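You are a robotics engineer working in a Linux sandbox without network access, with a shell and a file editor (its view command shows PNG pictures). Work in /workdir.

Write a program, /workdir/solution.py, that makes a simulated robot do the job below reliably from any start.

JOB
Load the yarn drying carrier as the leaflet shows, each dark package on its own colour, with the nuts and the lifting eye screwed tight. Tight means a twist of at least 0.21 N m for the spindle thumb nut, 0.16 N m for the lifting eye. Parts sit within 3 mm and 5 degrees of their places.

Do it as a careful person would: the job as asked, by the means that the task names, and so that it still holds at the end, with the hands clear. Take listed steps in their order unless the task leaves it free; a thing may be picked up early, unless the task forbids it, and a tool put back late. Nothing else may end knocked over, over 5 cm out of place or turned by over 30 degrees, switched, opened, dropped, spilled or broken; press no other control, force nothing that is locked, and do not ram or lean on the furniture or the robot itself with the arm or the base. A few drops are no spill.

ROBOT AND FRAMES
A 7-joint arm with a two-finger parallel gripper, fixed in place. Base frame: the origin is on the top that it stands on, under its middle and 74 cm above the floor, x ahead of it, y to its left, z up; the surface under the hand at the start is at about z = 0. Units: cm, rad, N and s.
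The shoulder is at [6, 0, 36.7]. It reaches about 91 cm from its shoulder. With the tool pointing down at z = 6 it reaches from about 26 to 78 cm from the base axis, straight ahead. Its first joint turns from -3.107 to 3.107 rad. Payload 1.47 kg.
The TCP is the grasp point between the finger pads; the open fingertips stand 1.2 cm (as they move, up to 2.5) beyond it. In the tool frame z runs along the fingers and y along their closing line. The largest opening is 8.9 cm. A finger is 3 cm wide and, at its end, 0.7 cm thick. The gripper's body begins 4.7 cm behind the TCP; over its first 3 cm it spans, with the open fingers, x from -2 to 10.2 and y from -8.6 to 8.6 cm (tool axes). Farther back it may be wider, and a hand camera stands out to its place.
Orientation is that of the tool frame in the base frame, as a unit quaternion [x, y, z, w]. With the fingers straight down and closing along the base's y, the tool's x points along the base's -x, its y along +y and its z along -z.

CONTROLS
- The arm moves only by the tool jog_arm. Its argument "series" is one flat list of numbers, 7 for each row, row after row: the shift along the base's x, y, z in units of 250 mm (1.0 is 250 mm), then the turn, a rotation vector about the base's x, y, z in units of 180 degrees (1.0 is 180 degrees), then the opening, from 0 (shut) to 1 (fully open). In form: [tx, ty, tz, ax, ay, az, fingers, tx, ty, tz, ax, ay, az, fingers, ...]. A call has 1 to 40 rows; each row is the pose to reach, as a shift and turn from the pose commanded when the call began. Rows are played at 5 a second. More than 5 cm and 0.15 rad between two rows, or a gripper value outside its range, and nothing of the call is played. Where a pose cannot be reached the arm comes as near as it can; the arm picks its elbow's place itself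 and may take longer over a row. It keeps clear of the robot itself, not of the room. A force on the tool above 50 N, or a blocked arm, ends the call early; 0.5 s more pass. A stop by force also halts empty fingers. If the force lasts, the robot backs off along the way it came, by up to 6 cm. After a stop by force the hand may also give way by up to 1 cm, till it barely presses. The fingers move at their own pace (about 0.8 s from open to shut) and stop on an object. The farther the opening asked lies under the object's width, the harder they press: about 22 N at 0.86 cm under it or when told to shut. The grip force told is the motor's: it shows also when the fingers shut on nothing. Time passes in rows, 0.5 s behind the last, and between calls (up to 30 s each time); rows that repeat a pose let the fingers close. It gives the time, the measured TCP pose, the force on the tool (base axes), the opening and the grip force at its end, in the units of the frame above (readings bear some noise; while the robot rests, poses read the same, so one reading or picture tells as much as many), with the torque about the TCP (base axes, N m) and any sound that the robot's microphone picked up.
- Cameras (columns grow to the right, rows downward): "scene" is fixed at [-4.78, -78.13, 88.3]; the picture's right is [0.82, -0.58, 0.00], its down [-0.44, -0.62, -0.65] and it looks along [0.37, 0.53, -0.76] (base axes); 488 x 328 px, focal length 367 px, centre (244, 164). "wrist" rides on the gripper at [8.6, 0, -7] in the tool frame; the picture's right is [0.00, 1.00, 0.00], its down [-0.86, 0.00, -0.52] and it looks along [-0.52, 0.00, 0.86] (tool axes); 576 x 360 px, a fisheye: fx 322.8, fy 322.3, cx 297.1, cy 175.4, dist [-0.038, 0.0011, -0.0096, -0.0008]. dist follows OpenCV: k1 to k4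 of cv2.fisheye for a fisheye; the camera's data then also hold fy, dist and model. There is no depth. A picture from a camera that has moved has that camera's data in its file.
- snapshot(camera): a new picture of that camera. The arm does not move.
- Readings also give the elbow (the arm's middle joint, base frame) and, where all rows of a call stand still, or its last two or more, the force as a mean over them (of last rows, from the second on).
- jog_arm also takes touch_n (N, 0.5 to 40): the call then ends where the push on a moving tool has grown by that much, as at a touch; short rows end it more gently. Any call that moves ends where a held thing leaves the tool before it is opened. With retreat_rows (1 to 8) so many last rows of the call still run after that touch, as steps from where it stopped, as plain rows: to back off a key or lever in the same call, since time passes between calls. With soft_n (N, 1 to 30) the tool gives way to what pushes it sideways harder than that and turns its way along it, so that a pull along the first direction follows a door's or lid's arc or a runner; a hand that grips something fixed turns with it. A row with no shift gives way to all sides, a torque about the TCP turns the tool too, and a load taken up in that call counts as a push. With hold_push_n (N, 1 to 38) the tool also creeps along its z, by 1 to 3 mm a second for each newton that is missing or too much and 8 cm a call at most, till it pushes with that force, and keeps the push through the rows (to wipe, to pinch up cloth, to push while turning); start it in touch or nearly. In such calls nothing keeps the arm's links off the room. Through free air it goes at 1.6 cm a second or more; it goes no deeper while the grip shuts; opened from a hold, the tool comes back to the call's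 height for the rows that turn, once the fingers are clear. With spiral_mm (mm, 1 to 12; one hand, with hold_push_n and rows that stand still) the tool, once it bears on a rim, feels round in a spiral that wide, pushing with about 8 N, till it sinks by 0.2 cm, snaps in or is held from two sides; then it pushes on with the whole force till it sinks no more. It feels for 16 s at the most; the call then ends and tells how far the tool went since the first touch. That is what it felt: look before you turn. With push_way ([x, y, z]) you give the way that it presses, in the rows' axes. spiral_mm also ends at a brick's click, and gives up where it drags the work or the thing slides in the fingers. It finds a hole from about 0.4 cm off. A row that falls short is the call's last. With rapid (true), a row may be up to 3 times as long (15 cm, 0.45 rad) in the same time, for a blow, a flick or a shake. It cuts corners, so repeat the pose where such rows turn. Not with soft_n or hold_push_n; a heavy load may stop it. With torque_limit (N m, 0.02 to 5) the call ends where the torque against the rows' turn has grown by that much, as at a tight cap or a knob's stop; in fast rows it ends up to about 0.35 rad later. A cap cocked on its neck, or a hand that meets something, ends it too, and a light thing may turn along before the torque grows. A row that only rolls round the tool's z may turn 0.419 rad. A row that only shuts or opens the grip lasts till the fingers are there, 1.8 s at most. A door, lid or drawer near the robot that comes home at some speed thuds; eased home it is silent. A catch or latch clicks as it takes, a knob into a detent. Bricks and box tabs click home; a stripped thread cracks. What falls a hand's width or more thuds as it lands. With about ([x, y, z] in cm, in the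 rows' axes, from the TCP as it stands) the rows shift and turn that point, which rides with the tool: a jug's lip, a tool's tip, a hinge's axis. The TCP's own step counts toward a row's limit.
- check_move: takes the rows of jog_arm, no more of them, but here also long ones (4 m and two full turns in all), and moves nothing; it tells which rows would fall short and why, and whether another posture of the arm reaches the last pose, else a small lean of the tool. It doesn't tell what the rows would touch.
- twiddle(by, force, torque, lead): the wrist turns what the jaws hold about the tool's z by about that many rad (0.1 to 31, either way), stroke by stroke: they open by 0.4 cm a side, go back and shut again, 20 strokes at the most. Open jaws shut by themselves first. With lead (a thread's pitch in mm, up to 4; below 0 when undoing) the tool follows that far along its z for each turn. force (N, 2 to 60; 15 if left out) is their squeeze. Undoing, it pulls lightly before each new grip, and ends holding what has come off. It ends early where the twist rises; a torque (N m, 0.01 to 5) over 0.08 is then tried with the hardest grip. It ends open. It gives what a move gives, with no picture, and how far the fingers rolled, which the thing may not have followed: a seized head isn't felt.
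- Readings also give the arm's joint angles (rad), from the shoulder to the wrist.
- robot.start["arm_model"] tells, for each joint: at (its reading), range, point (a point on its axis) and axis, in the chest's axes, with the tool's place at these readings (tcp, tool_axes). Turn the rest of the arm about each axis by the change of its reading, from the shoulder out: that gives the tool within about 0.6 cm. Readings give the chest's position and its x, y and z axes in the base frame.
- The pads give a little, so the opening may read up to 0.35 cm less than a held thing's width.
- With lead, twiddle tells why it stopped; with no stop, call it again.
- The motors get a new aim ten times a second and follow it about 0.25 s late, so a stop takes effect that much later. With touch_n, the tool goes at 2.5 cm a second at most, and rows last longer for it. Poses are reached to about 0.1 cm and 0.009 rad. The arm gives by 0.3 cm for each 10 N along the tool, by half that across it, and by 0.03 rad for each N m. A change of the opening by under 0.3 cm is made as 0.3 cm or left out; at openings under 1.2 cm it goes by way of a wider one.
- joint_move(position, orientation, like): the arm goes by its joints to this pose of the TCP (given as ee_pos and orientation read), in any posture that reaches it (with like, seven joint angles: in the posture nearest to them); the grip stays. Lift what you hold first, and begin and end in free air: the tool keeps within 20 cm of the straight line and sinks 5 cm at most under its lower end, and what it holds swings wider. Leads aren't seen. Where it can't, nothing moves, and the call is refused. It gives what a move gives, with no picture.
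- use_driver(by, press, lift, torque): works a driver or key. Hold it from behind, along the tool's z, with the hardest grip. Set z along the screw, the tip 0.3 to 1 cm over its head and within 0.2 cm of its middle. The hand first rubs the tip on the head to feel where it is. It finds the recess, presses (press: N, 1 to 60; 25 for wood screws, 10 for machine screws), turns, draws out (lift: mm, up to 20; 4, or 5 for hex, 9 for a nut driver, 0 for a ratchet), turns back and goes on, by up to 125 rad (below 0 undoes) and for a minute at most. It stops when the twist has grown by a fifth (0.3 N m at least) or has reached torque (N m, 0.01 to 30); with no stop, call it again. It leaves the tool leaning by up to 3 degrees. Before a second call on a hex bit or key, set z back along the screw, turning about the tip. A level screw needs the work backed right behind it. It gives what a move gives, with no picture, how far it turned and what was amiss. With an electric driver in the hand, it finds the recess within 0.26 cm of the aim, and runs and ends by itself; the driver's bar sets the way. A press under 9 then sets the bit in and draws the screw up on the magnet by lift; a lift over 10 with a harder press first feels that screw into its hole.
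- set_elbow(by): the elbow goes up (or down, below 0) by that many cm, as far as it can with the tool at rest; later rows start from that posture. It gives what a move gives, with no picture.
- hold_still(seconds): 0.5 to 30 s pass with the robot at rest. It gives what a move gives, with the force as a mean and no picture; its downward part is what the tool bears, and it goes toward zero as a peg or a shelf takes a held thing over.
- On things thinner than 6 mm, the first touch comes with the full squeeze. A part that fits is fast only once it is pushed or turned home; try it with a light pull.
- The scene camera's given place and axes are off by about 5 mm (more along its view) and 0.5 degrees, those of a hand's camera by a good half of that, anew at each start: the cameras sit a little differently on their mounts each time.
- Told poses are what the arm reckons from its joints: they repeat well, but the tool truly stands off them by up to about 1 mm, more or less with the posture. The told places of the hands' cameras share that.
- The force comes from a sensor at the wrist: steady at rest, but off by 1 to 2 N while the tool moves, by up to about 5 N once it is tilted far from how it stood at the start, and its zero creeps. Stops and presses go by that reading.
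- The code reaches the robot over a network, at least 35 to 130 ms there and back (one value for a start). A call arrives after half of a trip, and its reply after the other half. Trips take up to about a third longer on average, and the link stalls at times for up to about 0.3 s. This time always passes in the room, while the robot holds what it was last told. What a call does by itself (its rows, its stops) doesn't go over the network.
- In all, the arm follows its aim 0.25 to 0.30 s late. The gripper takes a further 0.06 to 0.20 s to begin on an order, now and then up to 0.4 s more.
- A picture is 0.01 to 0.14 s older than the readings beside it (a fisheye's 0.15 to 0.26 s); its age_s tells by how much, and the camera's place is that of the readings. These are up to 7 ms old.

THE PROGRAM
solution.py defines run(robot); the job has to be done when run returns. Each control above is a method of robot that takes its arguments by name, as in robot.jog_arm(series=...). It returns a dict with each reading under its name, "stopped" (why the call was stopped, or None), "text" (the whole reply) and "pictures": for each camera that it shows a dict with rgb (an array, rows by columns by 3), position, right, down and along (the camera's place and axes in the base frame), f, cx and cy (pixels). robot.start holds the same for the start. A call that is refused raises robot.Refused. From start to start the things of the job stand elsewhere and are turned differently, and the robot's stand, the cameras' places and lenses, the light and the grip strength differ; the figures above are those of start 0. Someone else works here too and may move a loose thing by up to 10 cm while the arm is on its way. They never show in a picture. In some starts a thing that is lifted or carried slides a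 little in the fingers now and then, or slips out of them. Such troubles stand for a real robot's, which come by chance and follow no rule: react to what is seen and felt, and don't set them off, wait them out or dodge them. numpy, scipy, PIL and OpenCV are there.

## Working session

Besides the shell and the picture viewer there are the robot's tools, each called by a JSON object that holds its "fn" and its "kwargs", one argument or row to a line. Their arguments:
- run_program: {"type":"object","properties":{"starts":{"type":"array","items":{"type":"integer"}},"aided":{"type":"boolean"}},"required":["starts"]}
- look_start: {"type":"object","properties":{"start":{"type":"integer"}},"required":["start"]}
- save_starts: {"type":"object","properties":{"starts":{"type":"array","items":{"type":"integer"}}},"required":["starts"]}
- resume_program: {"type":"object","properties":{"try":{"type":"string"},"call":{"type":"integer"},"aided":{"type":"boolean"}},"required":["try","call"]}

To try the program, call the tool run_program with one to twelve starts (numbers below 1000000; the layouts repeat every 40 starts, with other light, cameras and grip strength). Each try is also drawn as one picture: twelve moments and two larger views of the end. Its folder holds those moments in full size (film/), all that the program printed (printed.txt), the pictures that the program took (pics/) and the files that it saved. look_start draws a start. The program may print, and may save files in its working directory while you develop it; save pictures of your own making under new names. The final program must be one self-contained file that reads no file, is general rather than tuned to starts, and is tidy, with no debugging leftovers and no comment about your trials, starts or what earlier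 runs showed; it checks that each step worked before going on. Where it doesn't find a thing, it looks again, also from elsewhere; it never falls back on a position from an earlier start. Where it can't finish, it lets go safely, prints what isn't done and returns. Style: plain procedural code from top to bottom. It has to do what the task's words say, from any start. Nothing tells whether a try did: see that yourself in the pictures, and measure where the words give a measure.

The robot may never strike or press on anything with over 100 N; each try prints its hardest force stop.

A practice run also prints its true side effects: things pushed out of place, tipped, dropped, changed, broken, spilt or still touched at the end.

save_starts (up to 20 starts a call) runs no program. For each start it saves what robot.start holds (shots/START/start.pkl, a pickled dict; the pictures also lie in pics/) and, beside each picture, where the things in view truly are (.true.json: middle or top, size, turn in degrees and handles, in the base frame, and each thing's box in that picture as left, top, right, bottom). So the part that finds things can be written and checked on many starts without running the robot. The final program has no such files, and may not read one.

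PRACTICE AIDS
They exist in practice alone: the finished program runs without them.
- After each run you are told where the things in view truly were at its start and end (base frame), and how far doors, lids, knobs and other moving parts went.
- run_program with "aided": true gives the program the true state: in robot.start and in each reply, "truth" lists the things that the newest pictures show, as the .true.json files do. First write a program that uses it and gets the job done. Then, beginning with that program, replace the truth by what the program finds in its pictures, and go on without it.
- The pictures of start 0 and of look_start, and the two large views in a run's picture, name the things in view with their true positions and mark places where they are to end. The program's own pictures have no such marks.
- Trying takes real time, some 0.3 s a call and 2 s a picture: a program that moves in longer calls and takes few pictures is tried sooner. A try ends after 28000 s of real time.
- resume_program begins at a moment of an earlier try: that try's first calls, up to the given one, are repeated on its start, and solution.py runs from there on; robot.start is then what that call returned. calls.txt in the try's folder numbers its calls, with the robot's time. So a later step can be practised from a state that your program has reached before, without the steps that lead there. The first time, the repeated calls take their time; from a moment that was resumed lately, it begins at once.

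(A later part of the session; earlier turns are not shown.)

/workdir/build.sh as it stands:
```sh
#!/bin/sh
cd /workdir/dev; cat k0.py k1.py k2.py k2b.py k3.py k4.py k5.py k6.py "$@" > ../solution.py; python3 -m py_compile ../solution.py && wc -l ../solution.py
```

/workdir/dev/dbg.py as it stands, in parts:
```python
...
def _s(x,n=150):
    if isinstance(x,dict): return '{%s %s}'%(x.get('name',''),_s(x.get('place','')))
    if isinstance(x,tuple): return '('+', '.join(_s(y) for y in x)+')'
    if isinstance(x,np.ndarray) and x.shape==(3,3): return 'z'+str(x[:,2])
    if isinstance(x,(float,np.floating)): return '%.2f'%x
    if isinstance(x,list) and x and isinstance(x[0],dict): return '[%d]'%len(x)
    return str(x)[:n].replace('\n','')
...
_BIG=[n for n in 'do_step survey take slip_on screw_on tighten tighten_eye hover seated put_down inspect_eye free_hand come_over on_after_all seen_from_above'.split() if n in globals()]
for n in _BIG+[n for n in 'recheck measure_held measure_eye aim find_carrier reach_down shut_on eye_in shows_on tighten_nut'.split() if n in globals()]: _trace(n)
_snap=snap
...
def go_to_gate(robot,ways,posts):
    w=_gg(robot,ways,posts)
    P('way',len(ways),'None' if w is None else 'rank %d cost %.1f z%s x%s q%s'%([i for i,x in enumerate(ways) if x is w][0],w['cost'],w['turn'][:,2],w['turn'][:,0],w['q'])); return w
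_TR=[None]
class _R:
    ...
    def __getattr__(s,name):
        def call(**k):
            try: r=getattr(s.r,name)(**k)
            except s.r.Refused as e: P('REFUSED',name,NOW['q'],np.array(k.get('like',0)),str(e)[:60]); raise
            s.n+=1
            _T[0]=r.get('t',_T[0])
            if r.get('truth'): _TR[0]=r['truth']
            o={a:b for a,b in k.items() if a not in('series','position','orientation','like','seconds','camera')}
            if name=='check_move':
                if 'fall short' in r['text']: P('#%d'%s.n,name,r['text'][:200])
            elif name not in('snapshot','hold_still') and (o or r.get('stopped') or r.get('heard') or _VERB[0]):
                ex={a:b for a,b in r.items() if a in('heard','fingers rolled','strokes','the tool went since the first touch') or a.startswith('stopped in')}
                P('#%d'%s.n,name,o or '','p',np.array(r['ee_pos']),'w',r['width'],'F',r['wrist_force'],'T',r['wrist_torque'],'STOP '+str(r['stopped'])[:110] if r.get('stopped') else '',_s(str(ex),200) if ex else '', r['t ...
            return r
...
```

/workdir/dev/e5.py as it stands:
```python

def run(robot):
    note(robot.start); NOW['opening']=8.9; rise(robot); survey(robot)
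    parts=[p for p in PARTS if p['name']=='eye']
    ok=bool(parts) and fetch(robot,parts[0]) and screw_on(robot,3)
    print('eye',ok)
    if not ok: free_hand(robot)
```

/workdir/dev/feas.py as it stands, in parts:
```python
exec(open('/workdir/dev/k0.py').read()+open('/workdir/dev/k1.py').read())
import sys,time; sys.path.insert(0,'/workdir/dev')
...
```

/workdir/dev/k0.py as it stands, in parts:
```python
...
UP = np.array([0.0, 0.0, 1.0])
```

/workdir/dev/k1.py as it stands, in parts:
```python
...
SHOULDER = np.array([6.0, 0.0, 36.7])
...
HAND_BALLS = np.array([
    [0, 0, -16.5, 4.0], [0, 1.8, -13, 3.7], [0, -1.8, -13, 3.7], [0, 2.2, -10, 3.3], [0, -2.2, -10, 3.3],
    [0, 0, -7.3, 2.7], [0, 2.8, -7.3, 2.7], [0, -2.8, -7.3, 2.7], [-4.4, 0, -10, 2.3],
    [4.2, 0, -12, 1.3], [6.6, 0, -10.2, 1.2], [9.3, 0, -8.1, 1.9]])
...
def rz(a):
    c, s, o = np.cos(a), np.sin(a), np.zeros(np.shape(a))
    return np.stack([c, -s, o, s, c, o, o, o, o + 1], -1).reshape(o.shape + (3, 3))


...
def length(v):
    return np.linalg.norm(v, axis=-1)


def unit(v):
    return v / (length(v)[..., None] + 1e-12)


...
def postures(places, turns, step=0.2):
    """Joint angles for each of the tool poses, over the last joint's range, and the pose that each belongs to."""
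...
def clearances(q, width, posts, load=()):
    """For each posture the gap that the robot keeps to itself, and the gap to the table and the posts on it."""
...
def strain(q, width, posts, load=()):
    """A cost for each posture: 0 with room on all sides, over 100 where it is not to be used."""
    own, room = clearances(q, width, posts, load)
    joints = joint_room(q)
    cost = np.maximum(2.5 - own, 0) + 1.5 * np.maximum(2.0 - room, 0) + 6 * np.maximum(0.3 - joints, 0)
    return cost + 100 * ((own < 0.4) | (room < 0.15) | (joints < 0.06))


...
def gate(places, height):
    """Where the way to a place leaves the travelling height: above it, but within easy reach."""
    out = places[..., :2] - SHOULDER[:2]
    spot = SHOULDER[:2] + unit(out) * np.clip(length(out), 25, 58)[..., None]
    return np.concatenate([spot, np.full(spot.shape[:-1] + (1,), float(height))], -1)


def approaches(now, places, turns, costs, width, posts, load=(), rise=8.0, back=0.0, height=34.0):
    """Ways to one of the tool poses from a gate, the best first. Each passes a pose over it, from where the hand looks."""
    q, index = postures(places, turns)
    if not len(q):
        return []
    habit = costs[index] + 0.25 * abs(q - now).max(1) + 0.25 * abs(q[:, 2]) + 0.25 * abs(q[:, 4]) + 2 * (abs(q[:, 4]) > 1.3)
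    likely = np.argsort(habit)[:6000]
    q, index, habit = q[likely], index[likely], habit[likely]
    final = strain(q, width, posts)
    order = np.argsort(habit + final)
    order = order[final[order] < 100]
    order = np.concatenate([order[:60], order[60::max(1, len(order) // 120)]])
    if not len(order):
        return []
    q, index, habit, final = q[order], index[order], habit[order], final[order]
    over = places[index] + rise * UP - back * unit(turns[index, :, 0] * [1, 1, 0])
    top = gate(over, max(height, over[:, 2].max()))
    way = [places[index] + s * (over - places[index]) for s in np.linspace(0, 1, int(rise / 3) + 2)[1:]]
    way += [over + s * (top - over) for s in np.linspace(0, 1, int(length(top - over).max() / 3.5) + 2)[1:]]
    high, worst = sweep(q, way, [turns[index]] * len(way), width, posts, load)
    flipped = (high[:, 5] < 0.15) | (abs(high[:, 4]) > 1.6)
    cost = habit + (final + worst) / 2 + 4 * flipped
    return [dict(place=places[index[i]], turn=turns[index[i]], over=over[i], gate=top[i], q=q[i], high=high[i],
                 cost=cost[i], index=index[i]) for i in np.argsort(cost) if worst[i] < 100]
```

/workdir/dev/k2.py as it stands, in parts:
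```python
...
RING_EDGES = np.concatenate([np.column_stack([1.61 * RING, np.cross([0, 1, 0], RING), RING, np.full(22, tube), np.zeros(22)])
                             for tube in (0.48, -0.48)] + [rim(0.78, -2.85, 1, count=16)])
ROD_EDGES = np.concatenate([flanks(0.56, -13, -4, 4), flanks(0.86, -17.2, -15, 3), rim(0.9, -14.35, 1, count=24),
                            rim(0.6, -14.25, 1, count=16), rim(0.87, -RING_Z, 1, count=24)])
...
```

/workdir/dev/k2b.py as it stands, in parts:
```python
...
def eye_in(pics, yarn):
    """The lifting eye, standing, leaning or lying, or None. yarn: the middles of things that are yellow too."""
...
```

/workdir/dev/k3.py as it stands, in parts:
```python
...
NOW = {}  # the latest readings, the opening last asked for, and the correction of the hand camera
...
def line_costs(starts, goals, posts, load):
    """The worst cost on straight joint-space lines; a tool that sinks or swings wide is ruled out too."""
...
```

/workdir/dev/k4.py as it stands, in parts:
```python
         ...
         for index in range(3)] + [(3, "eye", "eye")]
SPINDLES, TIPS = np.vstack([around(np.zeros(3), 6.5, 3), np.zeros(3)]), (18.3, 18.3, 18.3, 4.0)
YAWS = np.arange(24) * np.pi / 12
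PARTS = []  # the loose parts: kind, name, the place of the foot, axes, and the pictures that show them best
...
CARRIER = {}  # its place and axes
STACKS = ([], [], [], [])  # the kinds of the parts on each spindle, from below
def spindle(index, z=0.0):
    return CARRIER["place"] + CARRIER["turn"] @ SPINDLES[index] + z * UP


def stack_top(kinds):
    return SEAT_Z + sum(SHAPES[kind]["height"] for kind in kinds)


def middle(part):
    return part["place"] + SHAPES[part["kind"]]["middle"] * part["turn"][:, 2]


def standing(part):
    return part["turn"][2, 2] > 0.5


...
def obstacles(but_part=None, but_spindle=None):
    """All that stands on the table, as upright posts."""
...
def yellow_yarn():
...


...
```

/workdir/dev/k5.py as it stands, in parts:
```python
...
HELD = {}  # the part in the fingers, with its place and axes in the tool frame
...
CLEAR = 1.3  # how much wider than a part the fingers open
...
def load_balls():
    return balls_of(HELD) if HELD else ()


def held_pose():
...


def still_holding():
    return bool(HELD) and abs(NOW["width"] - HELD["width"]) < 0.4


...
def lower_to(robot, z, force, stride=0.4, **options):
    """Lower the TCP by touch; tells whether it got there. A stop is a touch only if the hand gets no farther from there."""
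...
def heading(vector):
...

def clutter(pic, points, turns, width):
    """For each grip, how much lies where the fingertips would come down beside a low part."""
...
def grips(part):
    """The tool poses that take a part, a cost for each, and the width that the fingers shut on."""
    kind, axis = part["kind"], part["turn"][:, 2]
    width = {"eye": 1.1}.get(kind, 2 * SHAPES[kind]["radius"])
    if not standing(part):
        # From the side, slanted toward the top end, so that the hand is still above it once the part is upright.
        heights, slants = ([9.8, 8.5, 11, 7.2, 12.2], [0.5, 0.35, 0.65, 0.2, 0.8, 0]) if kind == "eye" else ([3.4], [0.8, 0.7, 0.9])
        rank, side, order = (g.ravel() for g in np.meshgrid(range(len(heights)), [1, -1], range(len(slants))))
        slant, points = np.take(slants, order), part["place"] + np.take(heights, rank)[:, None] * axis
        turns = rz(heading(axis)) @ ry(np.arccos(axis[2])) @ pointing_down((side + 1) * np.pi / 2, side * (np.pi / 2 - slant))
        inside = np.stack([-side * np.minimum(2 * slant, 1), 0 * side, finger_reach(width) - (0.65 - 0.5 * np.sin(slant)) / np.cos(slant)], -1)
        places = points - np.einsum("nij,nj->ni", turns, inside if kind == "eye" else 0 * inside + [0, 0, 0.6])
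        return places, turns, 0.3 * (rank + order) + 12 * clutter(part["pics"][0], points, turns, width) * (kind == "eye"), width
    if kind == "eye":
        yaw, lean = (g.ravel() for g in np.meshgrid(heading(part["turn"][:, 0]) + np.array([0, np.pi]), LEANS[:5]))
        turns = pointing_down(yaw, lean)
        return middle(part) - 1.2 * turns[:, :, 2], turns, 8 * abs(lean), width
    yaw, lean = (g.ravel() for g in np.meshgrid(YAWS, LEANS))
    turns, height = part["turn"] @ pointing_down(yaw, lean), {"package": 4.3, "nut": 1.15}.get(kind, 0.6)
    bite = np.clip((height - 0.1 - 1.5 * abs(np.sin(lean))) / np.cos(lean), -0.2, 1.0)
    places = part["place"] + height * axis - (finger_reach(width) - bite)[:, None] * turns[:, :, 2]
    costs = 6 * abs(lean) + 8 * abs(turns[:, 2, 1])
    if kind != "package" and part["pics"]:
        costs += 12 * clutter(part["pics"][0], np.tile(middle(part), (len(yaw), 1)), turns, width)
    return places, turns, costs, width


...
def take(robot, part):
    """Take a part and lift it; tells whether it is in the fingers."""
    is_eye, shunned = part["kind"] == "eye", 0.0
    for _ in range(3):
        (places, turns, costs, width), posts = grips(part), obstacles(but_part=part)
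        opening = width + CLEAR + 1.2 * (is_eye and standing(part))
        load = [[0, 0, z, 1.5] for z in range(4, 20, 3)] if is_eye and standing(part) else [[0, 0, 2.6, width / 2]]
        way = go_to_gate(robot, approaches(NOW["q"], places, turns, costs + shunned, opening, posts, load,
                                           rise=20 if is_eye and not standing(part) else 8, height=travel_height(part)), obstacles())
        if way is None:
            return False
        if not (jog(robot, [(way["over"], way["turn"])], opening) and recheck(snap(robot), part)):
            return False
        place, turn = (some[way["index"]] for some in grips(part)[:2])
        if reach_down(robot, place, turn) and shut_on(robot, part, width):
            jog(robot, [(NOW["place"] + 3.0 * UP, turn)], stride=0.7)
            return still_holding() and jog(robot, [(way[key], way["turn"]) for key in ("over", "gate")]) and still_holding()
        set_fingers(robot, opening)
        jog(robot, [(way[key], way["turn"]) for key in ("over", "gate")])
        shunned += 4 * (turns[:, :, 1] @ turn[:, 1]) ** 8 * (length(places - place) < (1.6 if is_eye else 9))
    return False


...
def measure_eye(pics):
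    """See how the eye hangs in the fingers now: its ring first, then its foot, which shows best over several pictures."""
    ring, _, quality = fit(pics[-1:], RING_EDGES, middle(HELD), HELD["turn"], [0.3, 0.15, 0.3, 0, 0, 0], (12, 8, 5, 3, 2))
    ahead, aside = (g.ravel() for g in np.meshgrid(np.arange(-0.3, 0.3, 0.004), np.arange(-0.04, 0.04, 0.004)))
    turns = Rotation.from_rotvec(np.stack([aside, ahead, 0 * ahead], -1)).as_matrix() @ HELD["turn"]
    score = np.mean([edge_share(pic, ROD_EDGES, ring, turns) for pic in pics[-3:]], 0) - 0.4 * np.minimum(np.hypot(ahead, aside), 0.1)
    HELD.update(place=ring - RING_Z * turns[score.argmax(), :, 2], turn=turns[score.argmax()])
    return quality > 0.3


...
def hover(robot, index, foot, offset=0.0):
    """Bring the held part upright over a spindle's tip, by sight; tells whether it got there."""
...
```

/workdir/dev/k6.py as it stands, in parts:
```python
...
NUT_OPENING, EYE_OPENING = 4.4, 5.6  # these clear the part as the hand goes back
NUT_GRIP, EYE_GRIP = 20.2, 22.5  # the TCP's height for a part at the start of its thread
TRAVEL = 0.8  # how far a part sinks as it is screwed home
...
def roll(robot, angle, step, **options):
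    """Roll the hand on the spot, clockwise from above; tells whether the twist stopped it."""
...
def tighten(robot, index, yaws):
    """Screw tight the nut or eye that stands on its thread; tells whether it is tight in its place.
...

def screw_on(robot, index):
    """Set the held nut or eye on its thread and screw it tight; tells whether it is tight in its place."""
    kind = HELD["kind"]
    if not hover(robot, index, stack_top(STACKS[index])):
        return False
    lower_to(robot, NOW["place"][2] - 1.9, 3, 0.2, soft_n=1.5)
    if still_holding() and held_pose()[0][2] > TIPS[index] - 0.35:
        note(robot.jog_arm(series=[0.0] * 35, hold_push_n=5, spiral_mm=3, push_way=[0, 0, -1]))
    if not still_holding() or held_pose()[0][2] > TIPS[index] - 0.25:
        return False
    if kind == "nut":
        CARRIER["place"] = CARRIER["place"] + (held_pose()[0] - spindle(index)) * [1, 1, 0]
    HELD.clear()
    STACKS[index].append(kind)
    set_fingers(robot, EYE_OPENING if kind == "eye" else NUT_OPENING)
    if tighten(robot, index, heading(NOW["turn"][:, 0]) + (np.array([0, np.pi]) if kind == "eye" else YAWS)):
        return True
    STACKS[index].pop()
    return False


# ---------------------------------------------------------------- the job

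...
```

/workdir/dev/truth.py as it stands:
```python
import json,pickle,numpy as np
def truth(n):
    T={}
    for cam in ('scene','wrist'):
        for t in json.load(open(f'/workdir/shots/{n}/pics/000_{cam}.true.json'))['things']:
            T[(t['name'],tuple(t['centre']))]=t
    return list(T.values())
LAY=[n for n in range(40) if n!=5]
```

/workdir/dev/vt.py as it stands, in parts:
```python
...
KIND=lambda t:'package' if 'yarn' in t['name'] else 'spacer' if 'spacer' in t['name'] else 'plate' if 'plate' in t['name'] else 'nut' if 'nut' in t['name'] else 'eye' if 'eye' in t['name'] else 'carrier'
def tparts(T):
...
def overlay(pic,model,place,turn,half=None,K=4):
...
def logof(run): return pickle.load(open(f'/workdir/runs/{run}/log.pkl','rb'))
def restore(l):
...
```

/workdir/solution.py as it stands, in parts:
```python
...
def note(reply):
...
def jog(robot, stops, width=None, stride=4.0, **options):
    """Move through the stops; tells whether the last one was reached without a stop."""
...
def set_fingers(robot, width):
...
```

```bash
cd /workdir; sed -i 's/pointing_down((side + 1) \* np.pi \/ 2, side \* (np.pi \/ 2 - slant))/pointing_down((side + 1) * np.pi \/ 2, side * (slant - np.pi \/ 2))/' dev/k5.py; cat > dev/t5.py <<'E'
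from vt import *
import sys
for n in [0,1,2,6,8,11,14]:
    L=logof(f'020_start{n}'); restore(L[-1]); NOW['q']=np.array([0,-.3,0,2.2,0,1.4,0.])
    pics=[l['pic'] for l in L[-4:]]
    eye=eye_in(pics,yellow_yarn()); PARTS[:]=[p for p in PARTS if p['name']!='eye']
    places,turns,costs,width=grips(eye)
    for s in STACKS[:3]: s[:]=['package','spacer','package','plate','nut']
    PARTS.clear(); posts=obstacles()
    w=approaches(NOW['q'],places,turns,costs,width+CLEAR,posts,[[0,0,2.6,.55]],rise=20,height=44)
    print(n,eye['place'],eye['turn'][:,2],'ways',len(w),end=' ')
    if not w: print(); continue
    w=w[0]; print('cost %.1f'%w['cost'],'idx',w['index'],'z',w['turn'][:,2],'xz %.2f'%w['turn'][2,0],w['q'])
    NOW.update(place=w['place'],turn=w['turn'],q=w['high']); T=w['turn'].T@eye['turn']
    HELD.update(eye,turn=T,place=w['turn'].T@(eye['place']-w['place']),width=1.1); spots=L[-1]['spots']
    turns=np.tile(rz(YAWS)@T.T,(len(spots),1,1)); places=np.repeat(spots,24,0)-turns@HELD['place']
    v=approaches(NOW['q'],places,turns,0.4*np.repeat(range(len(spots)),24),3.9,posts,load_balls(),height=44)
    if v: print('    put',len(v),'cost %.1f'%v[0]['cost'],v[0]['place'],v[0]['turn'][:,2],v[0]['q'],v[0]['high'],'line %.1f'%line_costs(NOW['q'][None],v[0]['high'][None],posts,load_balls())[0])
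    else: print('    NO PUT',spots)
    HELD.clear()
E
python3 dev/t5.py
```

```text
0 [34.95  2.11  1.37] [-0.99  0.13  0.01] ways 8 cost 11.5 idx 11 z [-0.01  0.   -1.  ] xz -0.01 [ 1.39 -1.22 -2.    2.93 -1.91  1.14  1.3 ]
    NO PUT [array([  8.7 , -30.9 ,   0.25]), array([  8.7 , -40.8 ,   0.25]), array([  0.9 , -36.3 ,   0.25]), array([  0.9 , -45.6 ,   0.25]), array([  8.7 , -50.1 ,   0.25]), array([51.  , 15.9 ,  0.25])]
1 [21.4  49.63  1.09] [ 1.   -0.04  0.01] ways 149 cost 5.7 idx 36 z [-0.47  0.02 -0.88] xz -0.47 [0.93 0.91 0.05 1.57 0.45 0.97 0.7 ]
    put 131 cost 1.0 [10.52 38.45  8.82] [-0.84 -0.26 -0.48] [ 0.29  1.08  0.84  1.91 -0.01  1.23 -2.3 ] [-0.07  0.55  1.37  1.75  0.4   1.82 -2.02] line 0.0
2 [31.19 37.92  1.11] [-0.89  0.45  0.04] ways 105 cost 5.1 idx 30 z [ 0.39 -0.2  -0.9 ] xz -0.44 [ 1.44  0.63 -0.1   2.12 -0.69  0.63 -0.7 ]
    put 116 cost 0.5 [11.21 31.73 10.12] [-0.76 -0.45 -0.48] [ 0.36  0.9   0.74  2.01 -0.    1.36 -2.5 ] [ 0.03  0.27  1.11  1.77  0.43  2.1  -2.39] line 100.0
6 [36.26 42.68  1.33] [-0.88 -0.48  0.01] ways 103 cost 5.6 idx 13 z [ 0.29  0.16 -0.94] xz 0.34 [ 1.66  0.62 -0.55  2.54 -0.35 -0.23  1.1 ]
    put 128 cost 0.4 [ 8.33 35.33 11.26] [ 0.17 -0.92 -0.34] [ 1.61  1.   -0.    1.44 -0.14  1.91 -0.1 ] [ 1.63  0.57 -0.    1.19 -0.22  2.58 -0.23] line 0.0
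8 [36.9  35.    1.56] [-0.72  0.69 -0.03] ways 115 cost 5.5 idx 54 z [ 0.36 -0.35 -0.86] xz -0.50 [ 1.44  0.77 -0.18  1.88 -0.47  0.81 -0.7 ]
    put 141 cost 0.5 [12.6  38.5  12.52] [-0.83 -0.28 -0.48] [ 0.26  1.01  0.87  1.88  0.01  1.34 -2.3 ] [-0.    0.57  1.28  1.67  0.37  1.88 -2.05] line 100.0
11 [38.48 42.64  2.87] [ 0.7   0.71 -0.11] ways 87 cost 10.1 idx 35 z [-0.08 -0.08 -0.99] xz -0.11 [0.89 1.06 0.   1.26 0.01 0.93 0.1 ]
    put 138 cost 0.8 [10.6  37.41 10.05] [-0.89 -0.45 -0.  ] [ 0.41  1.48  0.84  1.42  0.03  1.82 -2.3 ] [ 0.14  0.93  1.24  1.65  0.49  2.02 -1.92] line 100.0
14 [48.1  11.68  1.12] [0.31 0.95 0.02] ways 143 cost 4.2 idx 30 z [-0.14 -0.44 -0.89] xz -0.46 [ 0.64  0.85 -0.09  1.69 -0.28  1.   -0.5 ]
    put 128 cost 0.6 [33.82 16.18 10.12] [-0.8   0.36 -0.48] [-0.55  0.88  0.73  2.05  0.05  1.31 -2.5 ] [-0.91  0.21  1.11  1.82  0.49  2.08 -2.39] line 0.0
```

```bash
cd /workdir; python3 - <<'E'
def sub(f,a,b,cnt=1):
    s=open(f).read(); assert a in s,(f,a); open(f,'w').write(s.replace(a,b,cnt))
sub('dev/k5.py','[9.8, 8.5, 11, 7.2, 12.2]','[9.8, 8.5, 11, 7.2, 12.2, 6, 13.2]')
sub('dev/k5.py','''        return places, turns, 0.3 * (rank + order) + 12 * clutter(part["pics"][0], points, turns, width) * (kind == "eye"), width''',
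'''        hand = (places - part["place"])[:, None] + HAND_BALLS[:, :3] @ turns.transpose(0, 2, 1)
        too_low = (hand @ axis - HAND_BALLS[:, 3]).min(1) < 1.5
        costs = 0.3 * (rank + order) + 12 * clutter(part["pics"][0], points, turns, width) * (kind == "eye")
        return places[~too_low], turns[~too_low], costs[~too_low], width''')
E
sed -i 's/rise=20,height=44/rise=int(sys.argv[1]),height=44/' dev/t5.py; python3 dev/t5.py 20 | head -3;  python3 dev/t5.py 8
```

```text
0 [34.95  2.11  1.37] [-0.99  0.13  0.01] ways 3 cost 14.8 idx 48 z [ 0.19 -0.02 -0.98] xz -0.19 [ 0.94  0.4  -0.48  2.76  2.68  0.15  1.1 ]
    put 124 cost 1.3 [ 10.43 -31.74   7.43] [-0.88  0.43 -0.2 ] [-0.38  1.19 -0.67  1.79 -0.05  1.54  2.5 ] [-0.01  0.47 -1.12  1.84 -0.55  2.1   2.24] line 100.0
1 [21.4  49.63  1.09] [ 1.   -0.04  0.01] ways 158 cost 5.7 idx 33 z [-0.47  0.02 -0.88] xz -0.47 [0.93 0.91 0.05 1.57 0.45 0.97 0.7 ]
0 [34.95  2.11  1.37] [-0.99  0.13  0.01] ways 6 cost 13.8 idx 48 z [ 0.19 -0.02 -0.98] xz -0.19 [ 1.15  0.88 -0.99  3.03 -0.83 -0.87 -1.9 ]
    put 128 cost 1.3 [ 10.43 -31.74   7.43] [-0.88  0.43 -0.2 ] [-0.38  1.19 -0.67  1.79 -0.05  1.54  2.5 ] [-0.01  0.47 -1.12  1.84 -0.55  2.1   2.24] line 100.0
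1 [21.4  49.63  1.09] [ 1.   -0.04  0.01] ways 158 cost 5.7 idx 33 z [-0.47  0.02 -0.88] xz -0.47 [0.93 0.91 0.05 1.57 0.45 0.97 0.7 ]
    put 131 cost 1.0 [10.52 38.45  8.82] [-0.84 -0.26 -0.48] [ 0.29  1.08  0.84  1.91 -0.01  1.23 -2.3 ] [-0.07  0.55  1.37  1.75  0.4   1.82 -2.02] line 0.0
2 [31.19 37.92  1.11] [-0.89  0.45  0.04] ways 111 cost 5.1 idx 27 z [ 0.39 -0.2  -0.9 ] xz -0.44 [ 1.44  0.63 -0.1   2.12 -0.69  0.63 -0.7 ]
    put 116 cost 0.5 [11.21 31.73 10.12] [-0.76 -0.45 -0.48] [ 0.36  0.9   0.74  2.01 -0.    1.36 -2.5 ] [ 0.03  0.27  1.11  1.77  0.43  2.1  -2.39] line 100.0
6 [36.26 42.68  1.33] [-0.88 -0.48  0.01] ways 88 cost 5.6 idx 8 z [ 0.29  0.16 -0.94] xz 0.34 [ 1.66  0.62 -0.55  2.54 -0.35 -0.23  1.1 ]
    put 124 cost 0.4 [ 8.33 35.33 11.26] [ 0.17 -0.92 -0.34] [ 1.61  1.   -0.    1.44 -0.14  1.91 -0.1 ] [ 1.63  0.57 -0.    1.19 -0.22  2.58 -0.23] line 0.0
8 [36.9  35.    1.56] [-0.72  0.69 -0.03] ways 109 cost 5.5 idx 50 z [ 0.36 -0.35 -0.86] xz -0.50 [ 1.44  0.77 -0.18  1.88 -0.47  0.81 -0.7 ]
    put 141 cost 0.5 [12.6  38.5  12.52] [-0.83 -0.28 -0.48] [ 0.26  1.01  0.87  1.88  0.01  1.34 -2.3 ] [-0.    0.57  1.28  1.67  0.37  1.88 -2.05] line 100.0
11 [38.48 42.64  2.87] [ 0.7   0.71 -0.11] ways 56 cost 10.1 idx 32 z [-0.08 -0.08 -0.99] xz -0.11 [0.89 1.06 0.   1.26 0.01 0.93 0.1 ]
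    put 138 cost 0.8 [10.6  37.41 10.05] [-0.89 -0.45 -0.  ] [ 0.41  1.48  0.84  1.42  0.03  1.82 -2.3 ] [ 0.14  0.93  1.24  1.65  0.49  2.02 -1.92] line 100.0
14 [48.1  11.68  1.12] [0.31 0.95 0.02] ways 142 cost 4.2 idx 27 z [-0.14 -0.44 -0.89] xz -0.46 [ 0.64  0.85 -0.09  1.69 -0.28  1.   -0.5 ]
    put 128 cost 0.6 [33.82 16.18 10.12] [-0.8   0.36 -0.48] [-0.55  0.88  0.73  2.05  0.05  1.31 -2.5 ] [-0.91  0.21  1.11  1.82  0.49  2.08 -2.39] line 0.0
```

```bash
cd /workdir; python3 - <<'E'
def sub(f,a,b,cnt=1):
    s=open(f).read(); assert a in s,(f,a); open(f,'w').write(s.replace(a,b,cnt))
sub('dev/k5.py','''        return places[~too_low], turns[~too_low], costs[~too_low], width''','''        return places, turns, costs + 100 * too_low, width''')
sub('dev/k1.py','''def approaches(now, places, turns, costs, width, posts, load=(), rise=8.0, back=0.0, height=34.0):
    """Ways to one of the tool poses from a gate, the best first. Each passes a pose over it, from where the hand looks."""
    q, index = postures(places, turns)
    if not len(q):
        return []
''','''def approaches(now, places, turns, costs, width, posts, load=(), rise=8.0, back=0.0, inmost=0.0, height=34.0):
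    """Ways to one of the tool poses from a gate, the best first. Each passes a pose over it, from where the hand looks.

    That pose lies higher by rise, back from the camera's side by back, and no nearer to the shoulder than inmost."""
    q, index = postures(places, turns)
    q, index = q[costs[index] < 100], index[costs[index] < 100]
    if not len(q):
        return []
''')
sub('dev/k1.py','''    over = places[index] + rise * UP - back * unit(turns[index, :, 0] * [1, 1, 0])
    top = gate(over, max(height, over[:, 2].max()))
    way = [places[index] + s * (over - places[index]) for s in np.linspace(0, 1, int(rise / 3) + 2)[1:]]
    way += [over + s * (top - over) for s in np.linspace(0, 1, int(length(top - over).max() / 3.5) + 2)[1:]]
''','''    out = (places[index] - SHOULDER) * [1, 1, 0]
    over = places[index] + rise * UP - back * unit(turns[index, :, 0] * [1, 1, 0]) + unit(out) * np.maximum(inmost - length(out), 0)[:, None]
    top = gate(over, max(height, over[:, 2].max()))
    corners = [places[index], places[index] + 3 * UP, over, top]
    way = [a + s * (b - a) for a, b in zip(corners, corners[1:]) for s in np.linspace(0, 1, int(length(b - a).max() / 3.2) + 2)[1:]]
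''')
E
sed -i 's/rise=int(sys.argv\[1\]),height=44/inmost=int(sys.argv[1]),height=44/' dev/t5.py; for r in 20 23; do python3 dev/t5.py $r | head -2; done; cat > dev/t6.py <<'E'
from vt import *
for n in [12,14,23,1,3,13,16]:
    T=truth(n); c=[t for t in T if KIND(t)=='carrier'][0]
    CARRIER.update(place=np.array([*c['centre'][:2],0.]),turn=rz(np.radians(c['yaw']-90)))
    for s in STACKS[:3]: s[:]=['package','spacer','package','plate']
    PARTS[:]=[dict(p,turn=np.eye(3),pics=[]) for p in tparts(T) if p['kind']=='nut']
    for part in PARTS:
        if length((part['place']-SHOULDER)[:2])<18:
            places,turns,costs,width=grips(part); o=[]
            for inm in (0,20,23):
                w=approaches(np.array([0,-.3,0,2.2,0,1.4,0.]),places,turns,costs,width+CLEAR,obstacles(but_part=part),[[0,0,2.6,width/2]],inmost=inm)
                o.append('%d:%s'%(len(w),'c%.1f l%.1f q5 %.1f'%(w[0]['cost'],np.arccos(-w[0]['turn'][2,2].clip(-1,1)),w[0]['q'][4]) if w else ''))
            print(n,part['place'],*o,sep=' | ')
E
python3 dev/t6.py
```

```text
0 [34.95  2.11  1.37] [-0.99  0.13  0.01] ways 6 cost 13.7 idx 63 z [ 0.19 -0.02 -0.98] xz -0.19 [ 1.15  0.88 -0.99  3.03 -0.83 -0.87 -1.9 ]
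    put 128 cost 1.3 [ 10.43 -31.74   7.43] [-0.88  0.43 -0.2 ] [-0.38  1.19 -0.67  1.79 -0.05  1.54  2.5 ] [-0.01  0.47 -1.12  1.84 -0.55  2.1   2.24] line 100.0
0 [34.95  2.11  1.37] [-0.99  0.13  0.01] ways 12 cost 13.7 idx 63 z [ 0.19 -0.02 -0.98] xz -0.19 [ 1.15  0.88 -0.99  3.03 -0.83 -0.87 -1.9 ]
    put 128 cost 1.3 [ 10.43 -31.74   7.43] [-0.88  0.43 -0.2 ] [-0.38  1.19 -0.67  1.79 -0.05  1.54  2.5 ] [-0.01  0.47 -1.12  1.84 -0.55  2.1   2.24] line 100.0
12 | [ 14.6 -14.3   0.5] | 0: | 68:c5.0 l0.4 q5 -0.3 | 74:c4.9 l0.4 q5 -0.6
14 | [ 18.2 -10.8   0.5] | 74:c3.3 l0.4 q5 -0.2 | 72:c3.2 l0.4 q5 -0.0 | 70:c3.2 l0.4 q5 -0.0
14 | [ 12.4 -16.6   0.5] | 51:c3.5 l0.4 q5 0.2 | 63:c3.2 l0.4 q5 0.5 | 65:c3.2 l0.4 q5 0.5
1 | [18.5  0.7  0.5] | 75:c3.8 l0.4 q5 -0.1 | 94:c3.8 l0.4 q5 -0.1 | 96:c3.8 l0.4 q5 -0.1
1 | [20.7 -8.1  0.5] | 51:c3.1 l0.4 q5 0.1 | 61:c2.9 l0.2 q5 0.2 | 65:c2.9 l0.2 q5 0.2
3 | [20.1  1.5  0.5] | 69:c3.5 l0.4 q5 -0.1 | 88:c3.5 l0.4 q5 -0.1 | 85:c3.5 l0.4 q5 -0.1
3 | [20.  -9.8  0.5] | 48:c4.4 l0.4 q5 -0.7 | 63:c4.3 l0.4 q5 -0.7 | 74:c4.3 l0.4 q5 -0.7
13 | [20.5 -9.8  0.5] | 55:c2.8 l0.2 q5 0.1 | 62:c2.7 l0.2 q5 0.1 | 69:c2.7 l0.2 q5 0.1
16 | [18.7 -8.1  0.5] | 68:c3.3 l0.4 q5 0.1 | 86:c3.3 l0.4 q5 0.1 | 86:c3.3 l0.4 q5 0.1
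```

```bash
cd /workdir; cat > dev/t7.py <<'E'
from vt import *
L=logof('020_start0'); restore(L[-1]); pics=[l['pic'] for l in L[-4:]]
eye=eye_in(pics,yellow_yarn()); PARTS.clear()
for s in STACKS[:3]: s[:]=['package','spacer','package','plate','nut']
places,turns,costs,width=grips(eye); posts=obstacles()
q,index=postures(places,turns); own,room=clearances(q,2.4,posts); st=strain(q,2.4,posts)
for i in range(len(places)):
    m=(index==i)&(st<100)
    if m.any() and costs[i]<100: 
        j=np.flatnonzero(m)[np.argmin(st[m]+.5*abs(q[m,4]))]; print(i,places[i],turns[i,:,2],'x',turns[i,:,0],'c%.1f'%costs[i],'st%.1f'%st[j],q[j])
M=np.concatenate([RING_EDGES,ROD_EDGES])
from PIL import Image
Image.fromarray(np.hstack([overlay(p,M,middle(eye),eye['turn']) for p in pics[:3]])).save('pics/e0.png')
E
python3 dev/t7.py
```

```text
1 [25.25  3.38  3.53] [ 0.33 -0.04 -0.94] x [ 0.93 -0.12  0.33] c5.9 st1.4 [ 1.73  0.58 -0.83  2.94  2.83  0.38 -1.7 ]
13 [24.06  3.53  3.54] [ 0.33 -0.04 -0.94] x [ 0.93 -0.12  0.33] c6.6 st2.7 [ 1.9   0.64 -0.83  2.97  2.81  0.41 -1.5 ]
15 [24.08  3.53  3.4 ] [ 0.19 -0.02 -0.98] x [ 0.97 -0.13  0.19] c7.2 st0.1 [ 1.25  0.41 -0.61  2.88  2.72  0.22 -1.9 ]
27 [22.89  3.69  3.42] [ 0.19 -0.02 -0.98] x [ 0.97 -0.13  0.19] c7.8 st1.0 [ 1.31  0.4  -0.63  2.9   2.76  0.23 -1.9 ]
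39 [21.9   3.81  3.43] [ 0.19 -0.02 -0.98] x [ 0.97 -0.13  0.19] c8.5 st2.0 [ 1.36  0.39 -0.63  2.93  2.8   0.24 -1.9 ]
41 [21.88  3.82  3.3 ] [-0.01  0.   -1.  ] x [ 0.99 -0.13 -0.01] c9.1 st0.0 [-0.28  0.34  0.15  2.86 -2.31  0.07  2.3 ]
47 [25.26  3.38  3.26] [-0.01  0.   -1.  ] x [-0.99  0.13  0.01] c7.1 st1.4 [-1.91 -1.1   2.    2.89 -1.29 -1.01 -1.5 ]
51 [26.56  3.21  3.38] [ 0.19 -0.02 -0.98] x [-0.97  0.13 -0.19] c6.7 st1.9 [-0.64  0.35  0.52  2.85 -2.48  0.27 -0.7 ]
53 [26.54  3.21  3.25] [-0.01  0.   -1.  ] x [-0.99  0.13  0.01] c7.3 st0.1 [-1.06  1.48  1.19  2.81  1.25 -1.36  1.9 ]
60 [27.77  3.05  3.66] [ 0.47 -0.06 -0.88] x [-0.87  0.11 -0.47] c6.1 st2.7 [ 0.36  0.25 -0.1   2.97 -2.83  0.55  0.1 ]
61 [27.83  3.04  3.5 ] [ 0.33 -0.04 -0.94] x [-0.93  0.12 -0.33] c6.4 st2.4 [-1.51 -1.63  2.15  3.02 -0.66 -1.46 -1.3 ]
63 [27.85  3.04  3.37] [ 0.19 -0.02 -0.98] x [-0.97  0.13 -0.19] c7.0 st1.1 [-1.    1.45  1.08  2.92  0.94 -1.44  2.1 ]
72 [28.96  2.89  3.65] [ 0.47 -0.06 -0.88] x [-0.87  0.11 -0.47] c7.0 st1.4 [-0.14  0.27  0.28  2.95 -2.8   0.57 -0.1 ]
73 [29.02  2.89  3.49] [ 0.33 -0.04 -0.94] x [-0.93  0.12 -0.33] c7.3 st1.0 [ 1.6   1.64 -1.03  2.98 -0.7  -1.46 -1.3 ]
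```

View /workdir/pics/e0.png

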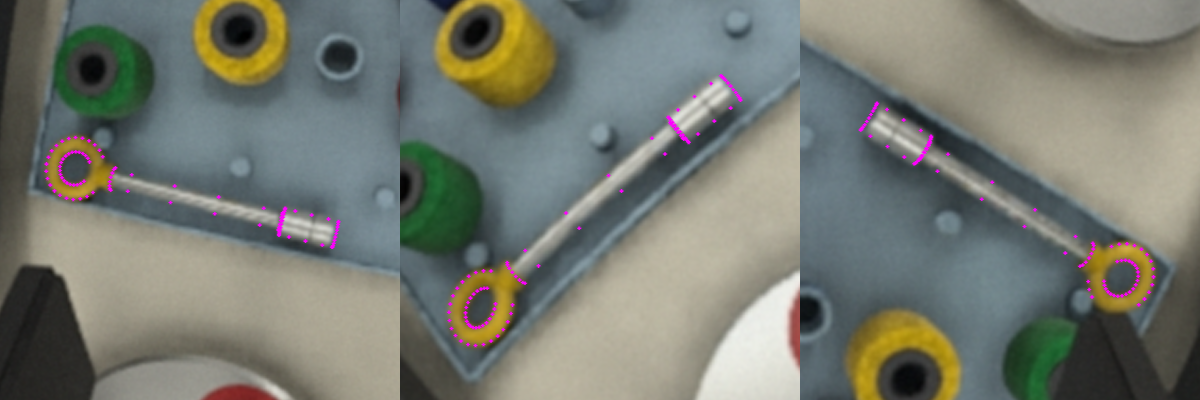

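```bash
cd /workdir; sed -i 's/inmost=int(sys.argv\[1\]),height=44/inmost=int(sys.argv[1]),rise=int(sys.argv[2]),height=44/' dev/t5.py; python3 dev/t5.py 23 20 | head -2;python3 dev/t5.py 23 12 | head -2; python3 - <<'E'
def sub(f,a,b,cnt=1):
    s=open(f).read(); assert a in s,(f,a); open(f,'w').write(s.replace(a,b,cnt))
sub('dev/k5.py','rise=20 if is_eye and not standing(part) else 8, height','rise=20 if is_eye and not standing(part) else 8, inmost=22, height')
sub('dev/k4.py','(18.3, 18.3, 18.3, 4.0)','(18.3, 18.3, 18.3, 4.4)')
sub('dev/k5.py','HELD["turn"], [0.3, 0.15, 0.3, 0, 0, 0], (12, 8, 5, 3, 2))','HELD["turn"], [0.3, 0.15, 0.3, 0, 0, 0], (12, 8, 5, 3, 2))')
s=open('dev/k6.py').read(); i=s.index('def screw_on'); j=s.index('# ---------------------------------------------------------------- the job')
open('dev/k6.py','w').write(s[:i]+'''def thread_takes(robot):
    """Turn the held eye a little and try it with a light pull; tells whether the thread holds it."""
    z = NOW["place"][2]
    roll(robot, np.clip(2.9 - NOW["q"][6], 0.5, 2.5), 0.2, torque_limit=0.12, soft_n=2, hold_push_n=4, push_way=[0, 0, -1])
    free = jog(robot, [(np.array([*NOW["place"][:2], z + 0.7]), NOW["turn"])], stride=0.1, touch_n=4)
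    lower_to(robot, z - 0.6, 3, 0.2, soft_n=1.5)
    return not free


def screw_on(robot, index):
    """Set the held nut or eye on its thread and screw it tight; tells whether it is tight in its place."""
    kind = HELD["kind"]
    if not hover(robot, index, stack_top(STACKS[index])):
        return False
    lower_to(robot, NOW["place"][2] - 2.2, 3, 0.2, soft_n=1.5)
    for attempt in range(3):
        if attempt:
            note(robot.jog_arm(series=[0.0] * 35, hold_push_n=5, spiral_mm=2 + attempt, push_way=[0, 0, -1]))
        if not still_holding():
            return False
        if thread_takes(robot) if kind == "eye" else held_pose()[0][2] < TIPS[index] - 0.3:
            break
    else:
        jog(robot, [(NOW["place"] + 2 * UP, NOW["turn"])], stride=0.3, soft_n=1.5)
        return False
    if kind == "nut":
        CARRIER["place"] = CARRIER["place"] + (held_pose()[0] - spindle(index)) * [1, 1, 0]
    HELD.clear()
    STACKS[index].append(kind)
    set_fingers(robot, EYE_OPENING if kind == "eye" else NUT_OPENING)
    if tighten(robot, index, heading(NOW["turn"][:, 0]) + (np.array([0, np.pi]) if kind == "eye" else YAWS)):
        return True
    STACKS[index].pop()
    return False


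'''+s[j:])
sub('dev/k6.py','NUT_GRIP, EYE_GRIP = 20.2, 22.5','NUT_GRIP, EYE_GRIP = 20.2, 22.9')
sub('dev/dbg.py',"eye_in shows_on tighten_nut'","eye_in shows_on tighten_nut thread_takes'")
sub('dev/dbg.py',"'STOP '+str(r['stopped'])[:110] if r.get('stopped') else '',_s(str(ex),200) if ex else ''","'q7 %.1f'%r['joint angles'][6],'STOP '+str(r['stopped'])[11:60] if r.get('stopped') else '',_s(str(ex),120) if ex else ''")
sub('dev/dbg.py'," or a.startswith('stopped in')","")
sub('dev/dbg.py',"o or '','p'","','.join('%s=%s'%(a[:6],b) for a,b in o.items() if a!='push_way'),'p'")
E
./build.sh e5.py dbg.py; grep -n "def approaches" -A3 solution.py | head -3; grep -n "back=0 if" solution.py
```

```text
0 [34.95  2.11  1.37] [-0.99  0.13  0.01] ways 6 cost 13.8 idx 63 z [ 0.19 -0.02 -0.98] xz -0.19 [ 1.15  0.88 -0.99  3.03 -0.83 -0.87 -1.9 ]
    put 130 cost 1.3 [ 10.43 -31.74   7.43] [-0.88  0.43 -0.2 ] [-0.38  1.19 -0.67  1.79 -0.05  1.54  2.5 ] [-0.01  0.47 -1.12  1.84 -0.55  2.1   2.24] line 100.0
0 [34.95  2.11  1.37] [-0.99  0.13  0.01] ways 4 cost 13.7 idx 63 z [ 0.19 -0.02 -0.98] xz -0.19 [ 1.15  0.88 -0.99  3.03 -0.83 -0.87 -1.9 ]
    put 128 cost 1.3 [ 10.43 -31.74   7.43] [-0.88  0.43 -0.2 ] [-0.38  1.19 -0.67  1.79 -0.05  1.54  2.5 ] [-0.01  0.47 -1.12  1.84 -0.55  2.1   2.24] line 100.0
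1478 ../solution.py
191:def approaches(now, places, turns, costs, width, posts, load=(), rise=8.0, back=0.0, inmost=0.0, height=34.0):
192-    """Ways to one of the tool poses from a gate, the best first. Each passes a pose over it, from where the hand looks.
193-
1138:                      rise=TIPS[0] + 2 - foot, back=0 if is_eye else 3.5, height=travel_height(HELD))
```

```bash
cd /workdir; sed -i 's/HELD\["turn"\], \[0.3, 0.15, 0.3, 0, 0, 0\], (12, 8, 5, 3, 2))/HELD["turn"], [0, 0.1, 0.3, 0, 0, 0], (12, 8, 5, 3, 2))/' dev/k5.py; ./build.sh e5.py dbg.py
```

```text
1478 ../solution.py
```

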